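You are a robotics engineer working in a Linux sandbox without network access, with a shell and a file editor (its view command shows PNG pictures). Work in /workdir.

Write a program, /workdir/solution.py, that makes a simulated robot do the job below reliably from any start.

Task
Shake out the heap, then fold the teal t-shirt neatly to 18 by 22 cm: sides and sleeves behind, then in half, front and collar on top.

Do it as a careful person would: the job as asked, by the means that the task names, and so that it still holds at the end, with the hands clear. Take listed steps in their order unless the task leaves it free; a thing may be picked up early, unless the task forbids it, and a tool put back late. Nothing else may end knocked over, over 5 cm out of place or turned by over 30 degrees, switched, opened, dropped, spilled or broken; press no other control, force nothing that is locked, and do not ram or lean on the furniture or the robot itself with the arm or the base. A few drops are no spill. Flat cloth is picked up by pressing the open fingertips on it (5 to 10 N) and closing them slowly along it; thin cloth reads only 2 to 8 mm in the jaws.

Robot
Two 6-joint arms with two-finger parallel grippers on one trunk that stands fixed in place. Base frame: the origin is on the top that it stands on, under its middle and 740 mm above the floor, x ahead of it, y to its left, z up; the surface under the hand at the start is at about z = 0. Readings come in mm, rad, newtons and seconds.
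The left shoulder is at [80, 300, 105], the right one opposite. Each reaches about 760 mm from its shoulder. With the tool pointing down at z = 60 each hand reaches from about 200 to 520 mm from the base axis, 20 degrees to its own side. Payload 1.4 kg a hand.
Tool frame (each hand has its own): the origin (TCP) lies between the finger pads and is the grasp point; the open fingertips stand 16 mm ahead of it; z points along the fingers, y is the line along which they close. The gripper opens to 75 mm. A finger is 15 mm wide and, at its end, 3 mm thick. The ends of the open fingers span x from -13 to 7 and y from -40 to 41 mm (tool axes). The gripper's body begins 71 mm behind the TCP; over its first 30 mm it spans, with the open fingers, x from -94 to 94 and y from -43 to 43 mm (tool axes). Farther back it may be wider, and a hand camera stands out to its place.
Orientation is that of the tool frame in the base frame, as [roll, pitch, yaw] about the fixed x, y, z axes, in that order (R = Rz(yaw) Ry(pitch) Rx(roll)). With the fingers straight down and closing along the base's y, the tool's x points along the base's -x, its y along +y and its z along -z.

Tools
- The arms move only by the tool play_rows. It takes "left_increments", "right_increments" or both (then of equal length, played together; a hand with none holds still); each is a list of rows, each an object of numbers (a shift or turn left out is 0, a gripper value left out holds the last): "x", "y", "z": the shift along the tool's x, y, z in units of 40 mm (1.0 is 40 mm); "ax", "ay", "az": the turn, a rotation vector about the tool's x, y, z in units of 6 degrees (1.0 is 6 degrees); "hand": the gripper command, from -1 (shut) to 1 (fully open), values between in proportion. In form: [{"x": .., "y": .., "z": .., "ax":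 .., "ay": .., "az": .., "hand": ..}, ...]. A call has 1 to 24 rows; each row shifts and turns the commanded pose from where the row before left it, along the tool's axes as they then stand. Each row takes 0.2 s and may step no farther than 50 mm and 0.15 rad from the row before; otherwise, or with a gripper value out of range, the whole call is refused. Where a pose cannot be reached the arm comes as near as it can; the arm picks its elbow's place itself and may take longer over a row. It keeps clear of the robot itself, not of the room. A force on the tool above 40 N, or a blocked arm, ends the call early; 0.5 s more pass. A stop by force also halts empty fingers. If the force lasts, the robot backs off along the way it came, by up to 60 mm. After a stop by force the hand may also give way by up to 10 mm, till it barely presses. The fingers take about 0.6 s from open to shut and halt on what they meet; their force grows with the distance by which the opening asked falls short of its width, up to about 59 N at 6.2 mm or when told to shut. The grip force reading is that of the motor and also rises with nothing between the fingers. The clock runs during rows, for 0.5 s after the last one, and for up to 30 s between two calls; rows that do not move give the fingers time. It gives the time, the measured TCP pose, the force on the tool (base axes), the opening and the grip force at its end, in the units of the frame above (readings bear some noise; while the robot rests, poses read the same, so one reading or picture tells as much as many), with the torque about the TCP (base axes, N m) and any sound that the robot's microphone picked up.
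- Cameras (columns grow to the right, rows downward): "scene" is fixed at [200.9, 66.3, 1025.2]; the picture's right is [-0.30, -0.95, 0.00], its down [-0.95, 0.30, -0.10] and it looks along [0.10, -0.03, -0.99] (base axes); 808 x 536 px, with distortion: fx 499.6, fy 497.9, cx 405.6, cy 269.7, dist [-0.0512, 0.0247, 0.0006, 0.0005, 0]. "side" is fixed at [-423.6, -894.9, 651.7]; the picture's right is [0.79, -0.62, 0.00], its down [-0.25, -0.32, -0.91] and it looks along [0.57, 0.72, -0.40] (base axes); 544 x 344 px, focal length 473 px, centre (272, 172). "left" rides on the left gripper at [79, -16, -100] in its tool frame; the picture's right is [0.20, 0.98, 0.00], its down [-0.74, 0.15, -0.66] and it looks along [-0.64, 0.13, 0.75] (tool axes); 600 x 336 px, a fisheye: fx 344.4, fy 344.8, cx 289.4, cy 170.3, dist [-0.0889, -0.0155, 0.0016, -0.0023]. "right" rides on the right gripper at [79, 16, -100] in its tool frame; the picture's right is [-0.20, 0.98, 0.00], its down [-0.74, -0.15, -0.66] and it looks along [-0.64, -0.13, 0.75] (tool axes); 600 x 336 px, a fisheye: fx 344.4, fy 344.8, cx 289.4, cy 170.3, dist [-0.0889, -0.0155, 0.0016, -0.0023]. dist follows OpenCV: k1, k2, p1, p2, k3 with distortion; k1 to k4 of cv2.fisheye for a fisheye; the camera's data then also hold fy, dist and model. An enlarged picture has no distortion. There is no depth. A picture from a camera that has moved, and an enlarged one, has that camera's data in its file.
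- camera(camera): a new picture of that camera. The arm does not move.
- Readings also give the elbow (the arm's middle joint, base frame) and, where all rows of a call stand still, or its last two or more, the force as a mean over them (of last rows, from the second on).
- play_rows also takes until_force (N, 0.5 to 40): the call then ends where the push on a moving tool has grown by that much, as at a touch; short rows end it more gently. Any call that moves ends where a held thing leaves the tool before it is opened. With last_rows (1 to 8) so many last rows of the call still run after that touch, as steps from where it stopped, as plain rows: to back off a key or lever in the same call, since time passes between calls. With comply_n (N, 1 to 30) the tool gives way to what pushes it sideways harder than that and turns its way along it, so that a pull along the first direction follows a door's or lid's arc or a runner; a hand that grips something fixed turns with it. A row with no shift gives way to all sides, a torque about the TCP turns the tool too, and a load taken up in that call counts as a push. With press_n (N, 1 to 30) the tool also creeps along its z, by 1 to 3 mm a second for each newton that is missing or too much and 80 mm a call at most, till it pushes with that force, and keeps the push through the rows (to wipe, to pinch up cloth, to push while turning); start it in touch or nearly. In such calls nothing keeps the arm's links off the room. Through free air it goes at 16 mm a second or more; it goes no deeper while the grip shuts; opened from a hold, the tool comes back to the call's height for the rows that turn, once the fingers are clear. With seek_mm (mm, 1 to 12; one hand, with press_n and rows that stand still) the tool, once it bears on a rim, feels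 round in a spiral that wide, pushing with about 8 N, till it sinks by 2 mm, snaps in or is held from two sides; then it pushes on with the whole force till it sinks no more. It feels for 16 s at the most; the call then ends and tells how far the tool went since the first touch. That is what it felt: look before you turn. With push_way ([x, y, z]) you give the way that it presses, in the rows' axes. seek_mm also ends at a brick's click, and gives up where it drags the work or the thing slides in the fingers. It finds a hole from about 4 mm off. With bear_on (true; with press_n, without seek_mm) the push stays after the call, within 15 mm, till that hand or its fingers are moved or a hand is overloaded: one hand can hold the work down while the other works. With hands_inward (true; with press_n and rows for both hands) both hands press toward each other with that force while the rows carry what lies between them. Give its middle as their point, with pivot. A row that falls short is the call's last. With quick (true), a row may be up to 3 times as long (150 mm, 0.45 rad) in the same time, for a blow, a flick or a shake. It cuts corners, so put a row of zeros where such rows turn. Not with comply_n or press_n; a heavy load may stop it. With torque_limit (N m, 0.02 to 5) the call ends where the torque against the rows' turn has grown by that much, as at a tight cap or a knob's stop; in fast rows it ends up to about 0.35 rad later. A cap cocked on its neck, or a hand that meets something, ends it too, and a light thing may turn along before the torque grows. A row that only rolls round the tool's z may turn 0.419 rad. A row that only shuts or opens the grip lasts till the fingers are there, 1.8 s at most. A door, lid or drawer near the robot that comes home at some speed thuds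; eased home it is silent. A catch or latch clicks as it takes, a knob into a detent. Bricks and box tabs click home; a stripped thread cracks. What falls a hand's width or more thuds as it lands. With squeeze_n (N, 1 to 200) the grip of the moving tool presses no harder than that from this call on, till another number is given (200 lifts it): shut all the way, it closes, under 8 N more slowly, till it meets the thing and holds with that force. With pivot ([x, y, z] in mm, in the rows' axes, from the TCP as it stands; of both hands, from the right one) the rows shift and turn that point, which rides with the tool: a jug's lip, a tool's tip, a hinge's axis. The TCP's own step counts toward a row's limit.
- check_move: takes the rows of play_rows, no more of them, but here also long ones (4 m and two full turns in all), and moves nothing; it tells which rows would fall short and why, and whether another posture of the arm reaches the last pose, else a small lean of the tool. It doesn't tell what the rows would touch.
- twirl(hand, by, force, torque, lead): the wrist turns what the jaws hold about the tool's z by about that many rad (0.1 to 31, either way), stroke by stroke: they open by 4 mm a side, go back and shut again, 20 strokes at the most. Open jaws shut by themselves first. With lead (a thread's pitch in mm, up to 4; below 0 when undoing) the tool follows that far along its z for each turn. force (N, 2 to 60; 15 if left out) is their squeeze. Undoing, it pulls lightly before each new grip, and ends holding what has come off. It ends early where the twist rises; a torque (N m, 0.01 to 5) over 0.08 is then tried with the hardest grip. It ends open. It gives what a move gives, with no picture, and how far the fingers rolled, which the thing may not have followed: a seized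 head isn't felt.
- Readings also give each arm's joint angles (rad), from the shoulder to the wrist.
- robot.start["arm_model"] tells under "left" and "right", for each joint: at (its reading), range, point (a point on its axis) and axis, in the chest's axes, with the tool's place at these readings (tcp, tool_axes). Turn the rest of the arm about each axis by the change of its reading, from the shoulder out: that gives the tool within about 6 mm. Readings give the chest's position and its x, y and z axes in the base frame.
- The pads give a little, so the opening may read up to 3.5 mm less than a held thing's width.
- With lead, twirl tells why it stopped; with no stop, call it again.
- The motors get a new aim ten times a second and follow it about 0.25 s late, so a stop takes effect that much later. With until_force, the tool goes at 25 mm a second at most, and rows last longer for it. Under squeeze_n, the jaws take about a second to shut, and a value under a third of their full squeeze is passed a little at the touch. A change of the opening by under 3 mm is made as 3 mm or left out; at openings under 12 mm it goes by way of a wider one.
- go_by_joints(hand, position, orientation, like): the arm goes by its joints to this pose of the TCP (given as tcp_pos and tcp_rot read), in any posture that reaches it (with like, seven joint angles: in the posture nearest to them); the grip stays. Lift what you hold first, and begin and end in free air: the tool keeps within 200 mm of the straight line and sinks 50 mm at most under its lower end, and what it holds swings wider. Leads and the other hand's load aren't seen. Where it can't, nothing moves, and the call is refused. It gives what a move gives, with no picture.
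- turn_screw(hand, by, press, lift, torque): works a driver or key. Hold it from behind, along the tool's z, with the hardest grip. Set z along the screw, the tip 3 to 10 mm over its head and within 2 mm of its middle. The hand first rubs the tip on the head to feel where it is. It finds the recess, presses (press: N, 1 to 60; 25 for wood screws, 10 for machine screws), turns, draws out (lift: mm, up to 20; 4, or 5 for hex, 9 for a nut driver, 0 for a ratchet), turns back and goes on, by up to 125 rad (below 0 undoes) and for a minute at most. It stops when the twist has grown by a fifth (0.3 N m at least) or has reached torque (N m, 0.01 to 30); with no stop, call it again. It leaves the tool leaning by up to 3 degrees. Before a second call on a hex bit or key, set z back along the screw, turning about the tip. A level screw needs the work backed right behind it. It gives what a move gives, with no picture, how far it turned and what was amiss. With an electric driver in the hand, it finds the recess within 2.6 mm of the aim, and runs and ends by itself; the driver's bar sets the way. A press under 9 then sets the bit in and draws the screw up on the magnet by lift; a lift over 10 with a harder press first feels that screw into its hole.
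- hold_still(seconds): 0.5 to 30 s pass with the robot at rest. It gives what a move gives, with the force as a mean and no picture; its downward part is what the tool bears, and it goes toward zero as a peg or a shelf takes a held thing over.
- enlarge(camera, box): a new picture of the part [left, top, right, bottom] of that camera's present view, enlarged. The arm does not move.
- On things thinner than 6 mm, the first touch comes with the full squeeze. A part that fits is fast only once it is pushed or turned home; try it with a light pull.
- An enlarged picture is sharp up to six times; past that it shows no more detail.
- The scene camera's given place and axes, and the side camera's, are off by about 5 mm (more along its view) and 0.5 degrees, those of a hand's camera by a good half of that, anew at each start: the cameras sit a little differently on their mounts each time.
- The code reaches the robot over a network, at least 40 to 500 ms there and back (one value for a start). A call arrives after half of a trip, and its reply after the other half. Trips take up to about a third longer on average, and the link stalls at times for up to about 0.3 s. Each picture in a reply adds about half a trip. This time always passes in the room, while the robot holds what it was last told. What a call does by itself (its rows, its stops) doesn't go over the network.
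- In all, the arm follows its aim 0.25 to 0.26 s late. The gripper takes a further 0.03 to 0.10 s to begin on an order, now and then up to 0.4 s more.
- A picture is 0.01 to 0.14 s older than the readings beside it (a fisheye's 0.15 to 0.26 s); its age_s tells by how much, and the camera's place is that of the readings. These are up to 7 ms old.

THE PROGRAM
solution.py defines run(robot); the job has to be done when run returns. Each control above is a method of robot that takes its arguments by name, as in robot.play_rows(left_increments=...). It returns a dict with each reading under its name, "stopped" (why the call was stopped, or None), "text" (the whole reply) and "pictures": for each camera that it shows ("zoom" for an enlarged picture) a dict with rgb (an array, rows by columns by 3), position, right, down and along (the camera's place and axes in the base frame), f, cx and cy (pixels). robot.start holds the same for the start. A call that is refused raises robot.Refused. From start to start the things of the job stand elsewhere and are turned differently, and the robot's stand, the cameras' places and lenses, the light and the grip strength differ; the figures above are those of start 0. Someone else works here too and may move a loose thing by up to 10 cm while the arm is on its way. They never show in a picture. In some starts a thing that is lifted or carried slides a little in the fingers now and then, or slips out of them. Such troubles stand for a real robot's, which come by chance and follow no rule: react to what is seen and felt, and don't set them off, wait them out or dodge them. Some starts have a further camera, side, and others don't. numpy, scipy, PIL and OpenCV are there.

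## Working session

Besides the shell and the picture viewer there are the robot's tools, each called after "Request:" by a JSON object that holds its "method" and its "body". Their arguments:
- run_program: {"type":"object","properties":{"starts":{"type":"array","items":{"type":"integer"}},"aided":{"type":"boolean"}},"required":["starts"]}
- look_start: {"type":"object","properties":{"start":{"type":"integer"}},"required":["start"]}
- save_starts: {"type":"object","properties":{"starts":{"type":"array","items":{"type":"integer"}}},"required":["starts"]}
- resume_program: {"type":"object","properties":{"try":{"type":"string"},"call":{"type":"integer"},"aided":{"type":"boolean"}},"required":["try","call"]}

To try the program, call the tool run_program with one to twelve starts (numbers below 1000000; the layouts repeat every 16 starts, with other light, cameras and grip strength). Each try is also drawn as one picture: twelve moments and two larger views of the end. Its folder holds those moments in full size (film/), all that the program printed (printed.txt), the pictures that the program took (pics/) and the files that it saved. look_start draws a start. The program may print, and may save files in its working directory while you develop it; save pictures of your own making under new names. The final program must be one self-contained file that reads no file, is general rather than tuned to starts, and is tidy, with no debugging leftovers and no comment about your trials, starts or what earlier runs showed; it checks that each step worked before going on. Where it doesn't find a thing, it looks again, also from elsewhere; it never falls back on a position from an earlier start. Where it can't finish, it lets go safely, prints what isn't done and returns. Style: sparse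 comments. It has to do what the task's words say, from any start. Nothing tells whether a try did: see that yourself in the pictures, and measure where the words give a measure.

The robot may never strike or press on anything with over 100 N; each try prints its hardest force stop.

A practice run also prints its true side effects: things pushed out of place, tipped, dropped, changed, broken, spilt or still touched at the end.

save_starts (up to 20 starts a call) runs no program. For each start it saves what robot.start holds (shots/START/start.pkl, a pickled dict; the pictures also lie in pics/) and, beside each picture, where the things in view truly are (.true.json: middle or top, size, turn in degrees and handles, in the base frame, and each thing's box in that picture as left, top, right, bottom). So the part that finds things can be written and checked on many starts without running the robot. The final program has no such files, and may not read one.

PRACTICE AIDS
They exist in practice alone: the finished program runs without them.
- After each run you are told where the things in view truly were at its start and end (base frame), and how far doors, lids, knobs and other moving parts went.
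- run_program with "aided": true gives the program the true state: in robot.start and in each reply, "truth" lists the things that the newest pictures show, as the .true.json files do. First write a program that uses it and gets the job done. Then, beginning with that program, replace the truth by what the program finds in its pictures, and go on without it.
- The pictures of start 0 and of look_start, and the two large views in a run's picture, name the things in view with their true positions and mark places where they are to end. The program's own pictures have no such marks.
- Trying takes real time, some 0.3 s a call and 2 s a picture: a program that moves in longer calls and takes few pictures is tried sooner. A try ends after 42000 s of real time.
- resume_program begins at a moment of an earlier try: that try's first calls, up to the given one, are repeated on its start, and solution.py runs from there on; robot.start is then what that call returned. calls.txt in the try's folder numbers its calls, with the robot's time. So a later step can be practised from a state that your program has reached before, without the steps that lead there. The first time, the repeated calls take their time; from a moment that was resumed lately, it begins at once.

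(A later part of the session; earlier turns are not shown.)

```bash
cd /workdir; ls; ls dev runs; wc -l dev/*.py; cat dev/part1.py
```

```text
dev
pics
runs
shots
solution.py
start0
dev:
__pycache__
all0.png
all1.png
build.sh
clr.py
exp.py
exp2.py
exp_fold.py
fake.py
fake2.py
fake3.py
fit.py
fit2.py
geo.py
hook.py
lib0.py
lib1.py
lib2.py
m.png
m2.png
mont.py
o.png
off.py
part1.py
part1_v1.py
part2.py
part2_v1.py
show.sh
synth.py
top.py

runs:
002_start1
003_start0
004_start0
004_start14
004_start2
004_start6
005_start0
005_start10
005_start11
005_start14
005_start15
005_start2
005_start3
005_start4
005_start5
005_start6
005_start7
005_start8
006_start0
007_start0
007_start14
007_start2
007_start4
007_start6
007_start9
008_start0
008_start3
008_start4
008_start5
009_start0
009_start1
009_start14
009_start2
009_start4
009_start5
009_start6
009_start9
010_start1
011_start4
012_start4
013_start4
014_start4
015_start4
016_start4
017_start4
018_start4
019_start4
020_start4
    27 dev/clr.py
     4 dev/exp.py
    63 dev/exp2.py
    12 dev/exp_fold.py
    36 dev/fake.py
    23 dev/fake2.py
    19 dev/fake3.py
    33 dev/fit.py
    24 dev/fit2.py
    32 dev/geo.py
    79 dev/hook.py
    98 dev/lib0.py
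    81 dev/lib1.py
   147 dev/lib2.py
    14 dev/mont.py
     9 dev/off.py
   479 dev/part1.py
   446 dev/part1_v1.py
   315 dev/part2.py
   349 dev/part2_v1.py
    11 dev/synth.py
    22 dev/top.py
  2323 total
"""Shake out a heaped t-shirt and fold it to 18 by 22 cm, front and collar on top.

Lengths are in mm in the base frame. Poses are those of the fingertips.
"""
import re
from collections import namedtuple

import cv2
import numpy as np
from scipy.spatial.transform import Rotation

FOLDED_WIDTH, FOLDED_LENGTH = 180.0, 220.0

SIDES = ("left", "right")
SIGN = {"left": 1.0, "right": -1.0}
OTHER = {"left": "right", "right": "left"}
UP = np.array([0.0, 0.0, 1.0])

Pose = namedtuple("Pose", "tip axes gap", defaults=[None])


class Setback(Exception):
    """A step did not work out; the job goes on from what is then seen and felt."""


def unit(vector):
    return np.asarray(vector, float) / max(np.linalg.norm(vector), 1e-9)


def angle(vector):
    return np.arctan2(vector[1], vector[0])


def heading(turn):
    return np.array([np.cos(turn), np.sin(turn)])


def spin(vector):
    return cv2.Rodrigues(np.asarray(vector, float))[0]


def turn_between(axes, other):
    return Rotation.from_matrix(axes.T @ other).as_rotvec()


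def at(xy, z):
    return np.array([xy[0], xy[1], z], float)


def swing(start, line, low, rows):
    """Places and heights of a pinch that turns cloth over a fold line; taut only at its low end."""
    radius = start - line
    turned = (np.pi - np.arcsin(min(low / radius, 0.8))) * np.arange(1, rows + 1) / rows
    slack = 1 - 0.12 * np.sin(np.pi * turned / turned[-1])
    return np.c_[line + radius * slack * np.cos(turned), radius * slack * np.sin(turned)]


# ---------------------------------------------------------------- arm geometry

UPPER_ARM, FOREARM, WRIST, ELBOW_BEND = 264.0, 252.3, 74.0, 0.2403
TCP_TO_TIP = np.array([-3.0, 0.0, 16.0])
TIP_TO_WRIST = np.array([-41.0, 0.0, -182.3])
# Balls round fingertips, fingers, rail, motor and camera, then wrist motor, wrist, elbow and links.
HAND_BALLS = np.array([[0, 0, -12], [-27, 0, -51], [-59, 0, -100], [-41, 0, -156], [82, 0, -116]], float)
RADII = np.array([25, 34, 42, 33, 26, 36, 38, 48] + [36] * 3 + [48] * 3, float)


def shoulder(side):
    return np.array([60.0, 300.0 * SIGN[side], 105.0])


def azimuth(side, point):
    return angle(np.asarray(point)[:2] - shoulder(side)[:2])


def tool_axes(toward, tilt):
    """Fingers tilted from straight down toward a heading; they close level, across it."""
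    return spin(UP * toward) @ spin([0.0, np.pi - tilt, 0.0])


def mirrored_axes(side, toward, tilt, roll):
    """Tool axes from degrees as they are for the left hand; the right hand gets their mirror image."""
    toward, tilt, roll = np.radians([toward * SIGN[side], tilt, roll * SIGN[side]])
    return tool_axes(toward, tilt) @ spin(UP * roll)


def posture(side, tip, axes):
    """How far the joints are from their ends, and the centres of the arm's balls."""
    wrist, root, fingers = tip + axes @ TIP_TO_WRIST, shoulder(side), axes[:, 2]
    q1 = azimuth(side, wrist)
    out, across = at(heading(q1), 0), at(heading(q1 + np.pi / 2), 0)
    pitch = (np.arctan2(fingers @ out, fingers[2]) + 0.4 * np.pi) % (2 * np.pi) - 0.4 * np.pi
    link = out * np.sin(pitch) + UP * np.cos(pitch)
    inner = out * np.cos(pitch) - UP * np.sin(pitch)
    joint = wrist - WRIST * link
    ahead, above = (joint - root) @ out - 20, joint[2] - root[2]
    reach = np.hypot(ahead, above)
    bend = np.arccos(np.clip((reach**2 - UPPER_ARM**2 - FOREARM**2) / (2 * UPPER_ARM * FOREARM), -1, 1))
    q2 = np.arctan2(ahead, above) - np.arctan2(FOREARM * np.sin(bend), UPPER_ARM + FOREARM * np.cos(bend))
    q3 = bend + ELBOW_BEND
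    q5 = np.arcsin(np.clip(fingers @ across, -1, 1))
    q6 = np.arctan2(axes[:, 0] @ np.cross(fingers, inner), axes[:, 0] @ inner)
    slack = min((UPPER_ARM + FOREARM - reach) / 150, q2 + 1.536, 2.059 - q2, 3.054 - q3,
                1.536 - abs(pitch - q2 - q3), 1.536 - abs(q5), 2.059 - abs(q6), 2.0 - abs(q1),
                ((wrist - root) @ out - 25) / 150)
    elbow = root + 20 * out + UPPER_ARM * (out * np.sin(q2) + UP * np.cos(q2))
    links = [elbow + np.outer([0.25, 0.5, 0.75], end - elbow) for end in (joint, root + 20 * out)]
    return slack, np.vstack([HAND_BALLS @ axes.T + tip, wrist - 72 * inner, joint, elbow, *links]), q6


def room(side, tip, axes, wall):
    """Least leeway to joint ends, wall, table, camera post and arm base (rad, or 100 mm)."""
    slack, balls, _ = posture(side, tip, axes)
    x, y, z = balls[:8].T
    gaps = [wall - (balls[1:, 0] + RADII[1:]).max(), wall - tip[0] - 8,
            (balls[2:, 2] - RADII[2:]).min() + 8,
            (np.hypot(x + np.maximum(z - 100, 0) / 2, y) - RADII[:8] - np.interp(z, [60, 90], [50, 32])).min(),
            (np.hypot(*(balls - shoulder(side))[:8, :2].T) - RADII[:8])[z < 170].min(initial=999) - 65,
            np.hypot(*(tip - shoulder(side))[:2]) - 125]
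    return min(slack, min(gaps) / 100)


def between(balls, others):
    return (np.linalg.norm(balls[:, None] - others, axis=2) - RADII[:, None] - RADII).min()


def leant(side, tip, axes, wall, need):
    """The axes, leant in the arm's plane as little as gives the leeway needed."""
    hinge = at(heading(azimuth(side, tip) - np.pi / 2), 0)
    best, most = axes, -np.inf
    for lean in sorted(np.arange(-0.8, 2.2, 0.04), key=abs):
        tried = spin(hinge * lean) @ axes
        leeway = room(side, tip, tried, wall)
        if leeway >= need:
            return tried
        if leeway > most + 0.004:
            best, most = tried, leeway
    return best


def pinch_axes(side, xy, closing, wall, neighbour=None, play=0.5):
    """Best axes for a pinch that closes along about this heading, or None if out of reach.

    neighbour maps this arm's balls to those of the other arm.
    """
    tip, best, least = at(xy, 0), None, np.inf
    for off in np.linspace(-play, play, 5):
        for toward in (closing + off - np.pi / 2, closing + off + np.pi / 2):
            for tilt in np.radians([0, 7, 14, 21, 28, 34, -7, -14, -21, -28]):
                axes = tool_axes(toward, tilt)
                _, balls, roll = posture(side, tip, axes)
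                cost = abs(tilt) + 0.15 * abs(roll) + 1.5 * abs(off)
                if cost > least:
                    continue
                leeway = min(room(side, tip, axes, wall), posture(side, tip + 40 * UP, axes)[0])
                if neighbour:
                    leeway = min(leeway, between(balls, neighbour(balls)) / 200)
                cost += 20 * max(0.0, 0.12 - leeway)
                if leeway > 0.02 and cost < least:
                    best, least = axes, cost
    return best


# ---------------------------------------------------------------- moving

class Arms:
    """Plays way points as rows and keeps track of the commanded poses."""

    def __init__(self, robot, wall):
        self.robot, self.state, self.wall = robot, robot.start, wall
        self.aim = {side: self.pose(side) for side in SIDES}

    def pose(self, side):
        axes = Rotation.from_euler("xyz", self.state[side + "_tcp_rot"]).as_matrix()
        return Pose(np.array(self.state[side + "_tcp_pos"]) + axes @ TCP_TO_TIP, axes)

    def tip(self, side):
        return self.pose(side).tip

    def lag(self, side):
        return self.aim[side].tip - self.tip(side)

    def balls(self, side):
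        return posture(side, *self.pose(side)[:2])[1]

    def holds(self, side):
        return 0.8 < self.state[side + "_opening"] < 20

    def free(self, side, tip, gap=None, roll=0.0):
        """A pose with the fingers in the arm's plane, as steep as it can hold them there."""
        tip = np.array(tip, float)
        return Pose(tip, leant(side, tip, tool_axes(azimuth(side, tip) - roll * SIGN[side], 0), self.wall, 0.1), gap)

    def like(self, side, tip, axes=None, gap=None):
        """A pose with the given or present axes, leant only if the place calls for it."""
        tip = np.array(tip, float)
        return Pose(tip, leant(side, tip, self.aim[side].axes if axes is None else axes, self.wall, 0.02), gap)

    def parked(self, side, gap=None):
        return self.free(side, [290, 410 * SIGN[side], 165], gap)

    def pair(self, x, half_span, z, roll=0.0, **pace):
        return {**{side: self.free(side, [x, half_span * SIGN[side], z], roll=roll) for side in SIDES}, **pace}

    def path(self, steps):
        """Poses row by row. A step holds a pose per side, and "rows" or "pace" in mm a row."""
        sides = [side for side in SIDES if any(side in step for step in steps)]
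        poses = {side: [self.aim[side]] for side in sides}
        for step in steps:
            legs, rows = {}, 1
            for side in sides:
                start = poses[side][-1]._replace(gap=None)
                end = step.get(side, start)
                # Turns are taken relative to the arm's plane, so the wrist never goes the long way round.
                first, last = (spin(-UP * azimuth(side, pose.tip)) @ pose.axes for pose in (start, end))
                legs[side] = start, end, first, turn_between(first, last)
                turn = max(np.linalg.norm(legs[side][3]), np.linalg.norm(turn_between(start.axes, end.axes)))
                rows = max(rows, np.linalg.norm(end.tip - start.tip) / step.get("pace", 70), turn / 0.24)
            rows = step.get("rows") or int(np.ceil(rows))
            for side, (start, end, first, turn) in legs.items():
                for share in np.arange(1, rows) / rows:
                    tip = start.tip + (end.tip - start.tip) * share
                    axes = spin(UP * azimuth(side, tip)) @ first @ spin(turn * share)
                    poses[side].append(self.like(side, tip, axes, end.gap) if side in step else start)
                poses[side].append(end)
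        return {side: row_poses[1:] for side, row_poses in poses.items()}

    @staticmethod
    def row(start, end, longest=148.0, widest=0.44):
        """A row from one pose toward another, the pose it ends in, and whether it needs haste."""
        turn = turn_between(start.axes, end.axes)
        turn *= min(1, widest / (np.linalg.norm(turn) + 1e-9))
        axes, tcp = start.axes @ spin(turn), start.tip - start.axes @ TCP_TO_TIP
        shift = start.axes.T @ (end.tip - axes @ TCP_TO_TIP - tcp)
        shift *= min(1, longest / (np.linalg.norm(shift) + 1e-9))
        row = dict(zip(("x", "y", "z", "ax", "ay", "az"), np.r_[shift / 40, np.degrees(turn) / 6].tolist()))
        if end.gap is not None:
            row["hand"] = end.gap / 37.5 - 1
        quick = np.linalg.norm(shift) > 49.5 or np.linalg.norm(turn) > 0.148
        return row, Pose(tcp + start.axes @ shift + axes @ TCP_TO_TIP, axes), bool(quick)

    def reaches(self, *steps):
        """Asks the robot whether it can go through the steps."""
        rows = {}
        for side, poses in self.path(steps).items():
            poses = [self.aim[side]] + poses[::-(len(poses) // 24 + 1)][::-1]
            rows[side + "_increments"] = [self.row(*leg, 999, 9)[0] for leg in zip(poses, poses[1:])]
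        return "fall short" not in self.robot.check_move(**rows)["text"]

    def move(self, *steps, holding=()):
        """Go through the steps; raises Setback if stopped, short of the end, or empty-handed."""
        path = self.path(steps)
        for first in range(0, len(next(iter(path.values()))), 24):
            rows, quick = {side + "_increments": [] for side in path}, False
            for side, poses in path.items():
                for pose in poses[first:first + 24]:
                    row, self.aim[side], long = self.row(self.aim[side], pose)
                    rows[side + "_increments"].append(row)
                    quick |= long
            self.state = self.robot.play_rows(quick=quick, **rows)
            short = re.search(r"(left|right) hand out of reach\D*(\d+)", self.state["text"])
            if self.state["stopped"] or short:
                for side, poses in path.items():
                    played = short and side != short[1] and not self.state["stopped"]
                    self.aim[side] = poses[first + int(short[2]) - 1]._replace(gap=None) if played else self.pose(side)
                if any(np.linalg.norm(self.aim[side].tip - poses[-1].tip) > 25 for side, poses in path.items()) or not short:
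                    raise Setback(f"a move ended early: {self.state['stopped'] or short[0]}")
        for side in holding:
            if not self.holds(side):
                raise Setback(f"the {side} hand holds no cloth")


# ---------------------------------------------------------------- seeing

CORNER = np.array([-40.0, -520.0])  # place of the top view's first pixel; a pixel is 1 mm
VIEW_SHAPE = (700, 1040)
CLOTH_HEIGHT = 5.0


def disc(radius):
    return cv2.getStructuringElement(cv2.MORPH_ELLIPSE, (2 * radius + 1, 2 * radius + 1))


def project(picture, points):
    rays = (points - picture["position"]) @ np.array([picture["right"], picture["down"], picture["along"]]).T
    x, y = rays[..., 0] / rays[..., 2], rays[..., 1] / rays[..., 2]
    k1, k2, p1, p2, k3 = picture.get("dist", np.zeros(5))
    r2 = x * x + y * y
    gain = 1 + r2 * (k1 + r2 * (k2 + r2 * k3))
    x, y = x * gain + 2 * p1 * x * y + p2 * (r2 + 2 * x * x), y * gain + p1 * (r2 + 2 * y * y) + 2 * p2 * x * y
    return np.dstack([picture["cx"] + picture["f"] * x,
                      picture["cy"] + picture.get("fy", picture["f"]) * y]).astype(np.float32)


class Overhead:
    """Turns the scene camera's pictures into top views, set right by the arms' base plates."""

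    def __init__(self, picture):
        self.eye = np.array(picture["position"])
        self.set_up(picture, 0, 1)
        grey = self.top_view(picture).mean(axis=2, dtype=np.float32)
        plates = [found for found in (self.find_plate(grey, SIGN[side]) for side in SIDES) if found]
        if plates:
            (true, seen), (true_2, seen_2) = plates[0], plates[-1]
            scale = (seen - seen_2) / (true - true_2) if len(plates) == 2 else 1
            self.set_up(picture, seen - true * scale, scale)
        self.table_edge = self.find_edge(self.top_view(picture))

    def set_up(self, picture, shift, scale):
        x, y = np.indices(VIEW_SHAPE) + CORNER[:, None, None]
        seen = (x + 1j * y) * scale + shift
        self.lookup = project(picture, np.dstack([seen.real, seen.imag, np.full(VIEW_SHAPE, CLOTH_HEIGHT)]))
        self.covered = ((self.lookup > 1) & (self.lookup < np.array(picture["rgb"].shape[1::-1]) - 2)).all(axis=2)

    def top_view(self, picture):
        return cv2.remap(picture["rgb"], self.lookup, None, cv2.INTER_CUBIC, borderMode=cv2.BORDER_REPLICATE)

    def find_plate(self, grey, sign, reach=28):
        """True and seen place of a base plate's inner end, as complex numbers."""
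        x, y = np.mgrid[15:106, 188:237]
        plate = (abs(x - 60) <= 34) & (y >= 200) & (np.hypot(abs(x - 60) - 20, y - 210) > 3)
        pattern = cv2.GaussianBlur(np.float32(~plate), (0, 0), 1.2)[:, ::int(sign)]
        row, column = int(15 - CORNER[0]) - reach, int(min(188 * sign, 236 * sign) - CORNER[1]) - reach
        window = np.s_[row:row + 91 + 2 * reach, column:column + 49 + 2 * reach]
        match = cv2.matchTemplate(grey[window], np.ascontiguousarray(pattern), cv2.TM_CCOEFF_NORMED)
        down, across = np.unravel_index(match.argmax(), match.shape)
        if match.max() < 0.8 or self.covered[window][down:down + 91, across:across + 49].mean() < 0.85:
            return None
        true = complex(60, 205 * sign)
        return true, true + complex(down - reach, across - reach)

    def find_edge(self, top):
        """The table's far edge: the nearest sharp line of change that runs right across."""
        strip = np.s_[:, int(-170 - CORNER[1]):int(170 - CORNER[1])]
        shade = np.log(cv2.GaussianBlur(top, (0, 0), 1.0)[strip] + 20.0)
        change = np.linalg.norm(np.median(shade[6:] - shade[:-6], axis=1), axis=1)
        x = np.arange(len(change)) + 3 + CORNER[0]
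        ends = (x > 330) & ((change > 0.2) | (self.covered[strip][3:-3].mean(axis=1) < 0.6))
        return x[ends].min(initial=620) + 3


class View:
    """The shirt's silhouette in a top view, and what the arms hide."""

    def __init__(self, overhead, picture, arms):
        self.top = overhead.top_view(picture)
        red, green, _ = cv2.split(cv2.GaussianBlur(np.float32(self.top), (0, 0), 1.0))
        teal = np.uint8(((green - red) / (green + red + 20) > 0.13) & overhead.covered)
        outlines = cv2.findContours(cv2.morphologyEx(teal, cv2.MORPH_OPEN, disc(2)),
                                    cv2.RETR_EXTERNAL, cv2.CHAIN_APPROX_NONE)[0]
        outlines = sorted((line for line in outlines if cv2.contourArea(line) > 1500), key=cv2.contourArea)
        self.cloth = cv2.drawContours(np.zeros_like(teal), outlines, -1, 1, cv2.FILLED)
        self.points = np.argwhere(self.cloth) + CORNER
        self.outline = np.vstack([np.zeros((0, 2))] + [line[:, 0, ::-1] for line in outlines]) + CORNER
        self.print_area = int((cv2.erode(self.cloth, disc(6)) > teal).sum())

        hidden = np.uint8(~overhead.covered)
        for side in SIDES:
            balls = np.vstack([arms.balls(side)[:8], shoulder(side)])
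            gain = (overhead.eye[2] - CLOTH_HEIGHT) / (overhead.eye[2] - balls[:, 2])
            pixels = (overhead.eye[:2] + (balls - overhead.eye)[:, :2] * gain[:, None] - CORNER)[:, ::-1]
            for a, b, radius in ((0, 1, 22), (1, 2, 45), (2, 3, 40), (4, 4, 28), (3, 5, 38), (3, 6, 38),
                                 (6, 7, 40), (7, 7, 55), (7, 8, 42)):
                cv2.line(hidden, *(tuple(map(int, pixels[end])) for end in (a, b)), 1, int(2 * radius * gain[b]))
        self.hidden = hidden > self.cloth

    @staticmethod
    def sample(image, points):
        index = np.clip(np.round(points - CORNER).astype(int), 0, np.array(VIEW_SHAPE) - 1)
        return image[index[..., 0], index[..., 1]]

    def inward(self, place):
        return unit(self.points[np.hypot(*(self.points - place).T) < 45].mean(axis=0) - place)

    def corners(self, merit, depth):
        """Pinch places and closing headings at the outline's points of most merit, best first."""
        merit = merit - 1000 * self.sample(cv2.dilate(np.uint8(self.hidden), disc(4)), self.outline).astype(float)
        for _ in range(6):
            place = self.outline[merit.argmax()]
            inward = self.inward(place)
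            yield place + depth * inward, angle(inward) + np.pi / 2
            merit = np.where(np.hypot(*(self.outline - place).T) < 70, -np.inf, merit)

    def sharpness(self, scale=15):
        return 0.5 - self.sample(cv2.GaussianBlur(np.float32(self.cloth), (0, 0), scale), self.outline)

    def lobes(self, shun=None):
        """Parts that stick out of the heap and are wide enough to pinch by themselves."""
        bulk = cv2.morphologyEx(self.cloth, cv2.MORPH_OPEN, disc(48))
        wide = cv2.dilate(cv2.morphologyEx(self.cloth, cv2.MORPH_OPEN, disc(14)), disc(2))
        if bulk.any():
            merit = self.sample(cv2.distanceTransform(1 - bulk, cv2.DIST_L2, 5), self.outline)
        else:
            merit = np.hypot(*(self.outline - self.points.mean(axis=0)).T)
        merit = (merit + 150 * self.sharpness()) * self.sample(wide, self.outline)
        if shun is not None:
            merit = merit - 500 * (np.hypot(*(self.outline - shun[:2]).T) < 100)
        return self.corners(merit, 15)

    def tail(self, hand):
        merit = np.hypot(*(self.outline - hand[:2]).T) + 150 * self.sharpness()
        return next(self.corners(merit, 18))

    def hanging_corners(self, hand, other):
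        """Corners of the cloth that trails from two hands, those on the first hand's side favoured."""
        along = unit(hand[:2] - other[:2])
        offset = self.outline - (hand[:2] + other[:2]) / 2
        depth = abs(offset @ [along[1], -along[0]])
        merit = depth + 0.35 * offset @ along + 600 * self.sharpness(18)
        return self.corners(merit - 300 * (depth < 0.55 * depth.max()), 23)

    def square_end(self):
        """Left and right corner of a hem-like square end that faces the robot, and how well it fits."""
        signs = np.where(self.cloth, 1.0, -1.0) * ~self.hidden
        signs = np.pad(np.float32(signs[::4, ::4]), 50)
        x, y = 4.0 * np.mgrid[-50:51, -50:51]
        best = (-1.0, None)
        for turn in np.radians(np.arange(-40, 41, 2.5)):
            ahead, across = heading(turn), heading(turn + np.pi / 2)
            deep, wide = x * ahead[0] + y * ahead[1], abs(x * across[0] + y * across[1])
            for half in (135, 143, 151, 159):
                inside = np.minimum(deep, half - wide)
                pattern = np.float32(np.sign(inside) * (abs(abs(inside) - 12) < 8) * (deep < 110))
                match = cv2.matchTemplate(signs, pattern / abs(pattern).sum(), cv2.TM_CCORR)
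                if match.max() > best[0]:
                    middle = 4 * np.array(np.unravel_index(match.argmax(), match.shape)) + CORNER
                    best = match.max(), {side: middle + SIGN[side] * half * across for side in SIDES}
        return best[1], best[0]

    def extreme(self, near, radius, way):
        """The outline's point farthest along a way within a circle, or the circle's centre."""
        points = self.outline[np.hypot(*(self.outline - near).T) < radius]
        if not len(points):
            return near
        return points[points @ way > (points @ way).max() - 1.5].mean(axis=0)

    def differs(self, earlier):
        return cv2.erode(np.uint8((self.cloth > earlier.cloth) & ~earlier.hidden), disc(5)).sum() > 400


class Frame:
    """Axes of the shirt lying lengthwise: s from the hem toward the collar, v to the left."""

    def __init__(self, view):
        near, far = view.points[:, 0].min(), view.points[:, 0].max()
        if far - near < 300:
            raise Setback("the shirt does not lie lengthwise")

        def edges(x):
            rows = view.cloth[(x - CORNER[0]).astype(int)]
            left, right = VIEW_SHAPE[1] - rows[:, ::-1].argmax(axis=1), rows.argmax(axis=1)
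            return np.array([x.mean(), np.median(left + right - 1) / 2 + CORNER[1]]), left - right

        waist, widths = edges(near + np.arange(30, 200))
        neck, shoulders = edges(far - np.arange(50, 150))
        if np.median(shoulders) > 240:
            neck = np.mean([view.extreme(np.array([far, waist[1] + 70 * sign]), 60, unit([1, 0.2 * sign]))
                            for sign in SIGN.values()], axis=0)
        self.along = unit(neck - waist)
        self.across, self.origin = heading(angle(self.along) + np.pi / 2), waist
        s, v = self.local(view.points).T
        hem, collar = np.percentile(s[abs(v) < 70], [0.5, 99.9])
        self.origin, self.length = self.world(hem, 0), collar - hem
        self.width = np.median(widths) * self.along[0]
        self.uneven = np.percentile(abs(widths - self.width), 85)

    def local(self, points):
        return (points - self.origin) @ np.array([self.along, self.across]).T

    def world(self, s, v):
        return self.origin + s * self.along + v * self.across

    def reach(self, view, side, first, last):
        """The outline's point farthest to one side between two stations, as (s, distance)."""
        s, v = self.local(view.outline).T
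        out = np.where((s >= first) & (s <= last), v * SIGN[side], -np.inf)
        if not np.isfinite(out.max()):
            raise Setback("the shirt is not where it lay")
        return s[out > out.max() - 3].mean(), out.max()
```

```bash
cd /workdir; cat dev/part2.py
```

```text
# ---------------------------------------------------------------- the job

class Job:
    def __init__(self, robot):
        self.robot = robot
        self.overhead = Overhead(robot.start["pictures"]["scene"])
        self.edge = self.overhead.table_edge
        # An edge that the hands overhang at rest has no wall behind it.
        self.arms = Arms(robot, self.edge if self.edge > 480 else 620)
        self.shunned, self.wrong_side_up, self.by_hem = None, False, False
        self.latest, self.regrips = "left", 0

    def look(self):
        return View(self.overhead, self.robot.camera(camera="scene")["pictures"]["scene"], self.arms)

    def survey(self):
        """A view with the hands out of the way, and elsewhere if the shirt is not seen then."""
        arms = self.arms
        if any(np.linalg.norm(arms.aim[side].tip - arms.parked(side).tip) > 20 for side in SIDES):
            arms.move(*self.retreat(SIDES))
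        view = self.look()
        if len(view.points) < 12000:
            arms.move(arms.pair(380, 200, 300))
            view = max(view, self.look(), key=lambda seen: len(seen.points))
        if len(view.points) < 4000:
            raise Setback("the shirt is not to be seen")
        return view

    def opening(self, sides, gap=60, poses=None):
        return {side: (poses or self.arms.aim)[side]._replace(gap=gap) for side in sides}

    def retreat(self, sides):
        """Steps that take open hands up from the cloth and park them."""
        arms = self.arms
        rise = {side: arms.like(side, at(arms.aim[side].tip, max(arms.aim[side].tip[2], 110))) for side in sides}
        return dict(rise, pace=50), {side: arms.parked(side, 75) for side in sides}

    def let_go(self, *sides):
        self.arms.move(self.opening(sides), *self.retreat(sides))

    def axes_for(self, targets, play=0.5):
        """Pinch axes per hand for targets of place and closing heading; None where out of reach."""
        found = {}
        for side, (place, closing) in targets.items():
            def neighbour(balls):
                if len(targets) == 1:
                    return self.arms.balls(OTHER[side])
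                apart = at(targets[OTHER[side]][0] - place, 0)
                return balls + np.outer(1 - 2 * (balls - at(place, 0)) @ apart / (apart @ apart), apart)
            found[side] = pinch_axes(side, place, closing, self.arms.wall, neighbour, play)
            if found[side] is None or place[0] > self.edge - 12:
                return None
        return found

    def pinch(self, targets, gap=40, seen=None, play=0.5):
        axes = self.axes_for(targets, play)
        if axes is None:
            raise Setback("the place to pinch is out of reach")
        self.grasp({side: Pose(at(targets[side][0], 0), axes[side], gap) for side in targets}, seen)

    def grasp(self, poses, seen=None, over=100):
        """Presses open fingertips on the cloth and shuts them; seen is checked again on arrival."""
        arms = self.arms

        def down_to(z, **pace):
            return dict({side: arms.like(side, tip + z * UP, axes, gap) for side, (tip, axes, gap) in poses.items()}, **pace)

        steps = [down_to(over)]
        if seen is not None:
            arms.move(steps.pop())
            if self.look().differs(seen):
                raise Setback("the shirt has been moved")
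        arms.move(*steps, down_to(22, pace=50), down_to(-7, rows=2))
        short = {side: 8 + arms.lag(side)[2] for side in poses if arms.lag(side)[2] > -6}
        if short:
            arms.move({side: arms.aim[side]._replace(tip=arms.aim[side].tip - UP * short[side]) for side in short})
        arms.move(self.opening(poses, 0), holding=poses)

    def shake(self, top):
        low = {side: pose._replace(tip=pose.tip - 110 * UP) for side, pose in top.items()}
        return [dict(low, rows=1), dict(top, rows=1)] * 2 + [{"rows": 1}]

    # ---- shaking out

    def shake_out(self):
        """Goes from hold to hold until the shirt lies flat, face down, its collar toward the robot."""
        for _ in range(24):
            holding = [side for side in SIDES if self.arms.holds(side)]
            try:
                if not holding:
                    self.take_hold()
                elif len(holding) == 1:
                    self.take_tail(holding[0])
                elif not self.by_hem:
                    self.spread()
                elif self.lay_by_hem():
                    return
            except Setback as trouble:
                print("setback:", trouble)
                self.by_hem = False
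                self.free_empty_hands()
        raise Setback("the shirt could not be spread out")

    def free_empty_hands(self):
        empty = [side for side in SIDES if not self.arms.holds(side)]
        if empty:
            self.let_go(*empty)

    def take_hold(self):
        view = self.survey()
        corners, fit = view.square_end()
        if fit > 0.87 and not self.wrong_side_up:
            across = unit(corners["left"] - corners["right"])
            outward = {side: unit([-across[1], across[0]] + SIGN[side] * across) for side in SIDES}
            targets = {side: (view.extreme(corners[side], 45, way) - 22 * way, angle(way) + np.pi / 2)
                       for side, way in outward.items()}
            if self.axes_for(targets):
                self.pinch(targets, seen=view)
                self.by_hem = True
                return
        for lobe in view.lobes(self.shunned):
            sides = ("right", "left")
            if self.wrong_side_up:
                # A corner taken by the opposite hand turns the shirt about.
                sides = ["right" if lobe[0][1] > view.points[:, 1].mean() else "left"]
            for side in sides:
                if self.axes_for({side: lobe}):
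                    self.pinch({side: lobe}, 50, view)
                    self.wrong_side_up = False
                    return
        self.wrong_side_up = False
        raise Setback("no corner of the shirt is within reach")

    def take_tail(self, side):
        """Hangs the shirt from one hand, draws it out on the table and pinches its far end."""
        arms, other, sign = self.arms, OTHER[side], SIGN[side]
        x, y, z = arms.aim[side].tip

        def to(*tip, **pace):
            return {side: arms.free(side, tip), **pace}

        top = to(260, -200 * sign, 540)
        arms.move(to(max(x, 200), 0.8 * y, max(z, 170)), to(260, -40 * sign, 380), top, *self.shake(top),
                  {"rows": 1}, holding=[side])
        arms.move(to(260, -200 * sign, 480, pace=60), to(270, 60 * sign, 270, pace=60),
                  to(280, 310 * sign, 95, pace=60), holding=[side])
        self.regrips, self.shunned = 0, None
        view = self.look()
        tail = view.tail(arms.tip(side)) if len(view.points) else None
        if tail is None or not self.axes_for({other: tail}):
            arms.move(to(280, 100 * sign, 50))
            self.shunned = arms.tip(side)
            return self.let_go(side)
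        self.pinch({other: tail}, 45)
        self.latest = other
        if np.linalg.norm(arms.tip(side) - arms.tip(other)) < 350:
            self.let_go(side)

    def lift(self, x, half, z):
        arms = self.arms
        rise = {side: arms.free(side, [max(tip[0], 230), tip[1], max(tip[2], 130)])
                for side, (tip, _, _) in arms.aim.items()}
        return rise, arms.pair(max(x, 300), half - 15, 280), arms.pair(x, half, z)

    def half_span(self):
        return np.linalg.norm(self.arms.tip("left") - self.arms.tip("right")) / 2

    def spread(self):
        """Shakes the shirt between both hands, lays it down and takes a better hold."""
        arms = self.arms
        half = min(self.half_span() + 8, 215)
        arms.move(*self.lift(245, half, 470), holding=SIDES)
        while arms.lag("left")[1] - arms.lag("right")[1] < 15 and half < 245:
            half += 16
            arms.move(arms.pair(245, half, 470), holding=SIDES)
        half = self.half_span() - V["relax"]
        end = min(arms.wall - 65, self.edge + 40, 470)
        top = arms.pair(245, half, 470)
        arms.move(top, *self.shake(top), arms.pair(245, half, 400, rows=2), arms.pair(285, half, 320, rows=2),
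                  arms.pair(end, half, 60, pace=50), holding=SIDES)
        view = self.look()
        self.regrips += 1
        if view.square_end()[1] > 0.87:
            self.set_down(SIDES)
        elif self.regrips < 3 and len(view.points) > 45000:
            self.regrip(view)
        else:
            self.set_down([OTHER[self.latest]])

    def regrip(self, view):
        """The hand nearer to the corner that hangs between the hands takes that corner instead."""
        arms = self.arms
        hands = arms.tip(self.latest), arms.tip(OTHER[self.latest])
        place, _ = next(view.hanging_corners(*hands))
        side = "left" if place[1] > 0 else "right"
        for last in (False, True):
            arms.move(self.opening([side]), {side: arms.free(side, [400, 300 * SIGN[side], 170])})
            corners = self.look().hanging_corners(*hands)
            try:
                self.pinch({side: min(corners, key=lambda corner: np.linalg.norm(corner[0] - place))}, 42)
                self.latest = side
                return
            except Setback:
                if last:
                    raise

    def set_down(self, sides):
        """Lets go where the cloth cannot slide off the table."""
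        arms = self.arms
        if max(arms.aim[side].tip[0] for side in SIDES) > self.edge - 45:
            arms.move({side: arms.free(side, [self.edge - 50, arms.aim[side].tip[1], 60]) for side in SIDES})
        self.let_go(*sides)

    def lay_by_hem(self):
        """Shakes the shirt by its hem and lays it down collar first, backing toward the robot."""
        arms = self.arms
        half = self.half_span() + V["hem_taut"]
        far, near = V["far"], V["near"]
        top = arms.pair(330, half, 490)
        arms.move(*self.lift(330, half, 490), *self.shake(top), holding=SIDES)

        def end(x, z, gap=None, **pace):
            return dict({side: arms.like(side, [x, half * SIGN[side], z], mirrored_axes(side, -50, 4, 0), gap)
                         for side in SIDES}, **pace)

        arms.move(arms.pair(far - 30, half, 470, rows=4), arms.pair(far, half, 450, rows=2), arms.pair(far, half, 410, rows=2),
                  arms.pair(far - 40, half, 370, pace=35), arms.pair(300, half, 200, pace=45), end(near + 55, 40, pace=45),
                  end(near, 10, pace=30), end(near, -2), holding=SIDES)
        self.look()
        arms.move(self.opening(SIDES, 38), end(near + 10, 60, pace=40), arms.pair(230, 220, 120), *self.retreat(SIDES)[1:])
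        return True

    # ---- folding

    def fold(self, plans, seen):
        """Carries out the first plan of grip, carry and leave that the arms can reach."""
        arms = self.arms
        for grip, carry, leave in plans:
            over = {side: arms.like(side, tip + 60 * UP, axes, gap) for side, (tip, axes, gap) in grip.items()}
            if arms.reaches(over, grip, self.opening(grip, 0, grip), *carry, *leave[:-1]):
                break
            print("plan refused", self.robot.last["text"][:300])
        else:
            raise Setback("the fold is out of reach")
        self.grasp(grip, seen, 60)
        arms.move(*carry, holding=SIDES)
        self.look()
        arms.move(*leave)

    def fold_side(self, side, frame):
        """One hand turns the sleeve over while the other comes across and turns the edge near the hem."""
        arms, view, helper, sign = self.arms, self.survey(), OTHER[side], SIGN[side]
        W, turn = V[side], spin(UP * angle(frame.along))

        def plan(near, lean, toward):
            s = {side: frame.length - W["u"], helper: near}
            edge, arc = {}, {}
            for hand in SIDES:
                edge[hand] = frame.reach(view, side, s[hand] - 8, s[hand] + 8)[1]
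                opposite = frame.reach(view, helper, s[hand] - 25, s[hand] + 25)[1]
                line = np.clip(FOLDED_WIDTH - opposite, 82, 98) if opposite < 115 else FOLDED_WIDTH / 2
                print("edge", hand, edge[hand], opposite)
                arc[hand] = swing(edge[hand] - 12, line + W["line"][hand == helper], W["low"][hand == helper], 9)

            def step(places, share, gap=None, **pace):
                axes = {side: spin([sign * 0.14 * share, 0, 0]) @ mirrored_axes(side, toward, 12, 0),
                        helper: spin([0, np.radians(lean), 0]) @ mirrored_axes(helper, -90, W["tilt"] * share, -90)}
                return dict({hand: arms.like(hand, at(frame.world(s[hand], v * sign), z), turn @ axes[hand], gap)
                             for hand, (v, z) in places.items()}, **pace)

            end = {hand: arc[hand][-1] for hand in SIDES}
            return (step({hand: (edge[hand] - W["inset"][hand == helper], 0) for hand in SIDES}, 0, 36),
                    [step({hand: arc[hand][row] for hand in SIDES}, (row + 1) / 9) for row in range(9)],
                    [step(end, 1, 22), step({hand: end[hand] + W["wipe"][hand == helper] for hand in SIDES}, 1, pace=15),
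                     step({side: (end[side][0] + 10, 100), helper: (-100, 90)}, 1),
                     {hand: arms.parked(hand, 75) for hand in SIDES}])

        self.fold((plan(*choice) for choice in ((45, 17, -41), (45, 13, -45), (60, 12, -41), (75, 8, -35), (92, 0, -33))), view)

    def fold_in_half(self):
        """Both hands carry the shoulders' corners to the hem, low, so that the sleeves stay in."""
        arms, view = self.arms, self.survey()
        frame = Frame(view)
        print("strip", frame.origin, frame.along, frame.width, frame.uneven, frame.length)
        turn, corner = spin(UP * angle(frame.along)), {}
        for side in SIDES:
            out = SIGN[side] * frame.across
            place = view.extreme(frame.world(frame.length - 20, SIGN[side] * frame.width / 2), 45, unit(frame.along + 2 * out))
            corner[side] = frame.local(place - V["half_inset"] * unit(frame.along + out))
        aside = (corner["left"][1] + corner["right"][1]) / 2
        print(corner)

        def plan(toward, tilt, lean, short):
            def step(places, share, gap=None, **pace):
                angles = -45 + (toward + 45) * share, 33 + (tilt - 33) * share
                axes = turn @ spin([0, -np.radians(lean) * share, 0])
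                return dict({side: arms.like(side, at(frame.world(s, corner[side][1] - share * aside), z),
                                             axes @ mirrored_axes(side, *angles, 0), gap)
                             for side, (s, z) in places.items()}, **pace)

            end = {side: np.array([frame.length - corner[side][0] + V["half_end"] + short, V["half_low"]]) for side in SIDES}
            high, low = V["half_z"], V["half_low"]
            return (step({side: (corner[side][0], 0) for side in SIDES}, 0, V["half_gap"]),
                    [step({side: (corner[side][0] - 0.8 * high, high) for side in SIDES}, 0.2, pace=30),
                     step({side: (end[side][0] + V["half_slope"] * (high - low), high) for side in SIDES}, 0.8, pace=30),
                     step(end, 1, pace=20)],
                    [step(end, 1, 22), step({side: end[side] + V["half_wipe"] for side in SIDES}, 1, pace=12),
                     {side: arms.like(side, at(frame.world(end[side][0] + 15, 110 * SIGN[side]), 90), turn @ mirrored_axes(side, -55, 22, 0)) for side in SIDES},
                     arms.pair(230, 220, 120), {side: arms.parked(side, 75) for side in SIDES}])

        self.fold((plan(*posture, short) for short in (0, 12, 25) for posture in ((-80, 26, 15), (-70, 26, 8), (-55, 28, 0))), view)
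        view = self.survey()
        print("folded", cv2.minAreaRect(np.float32(view.points)), len(view.points), view.print_area)
```

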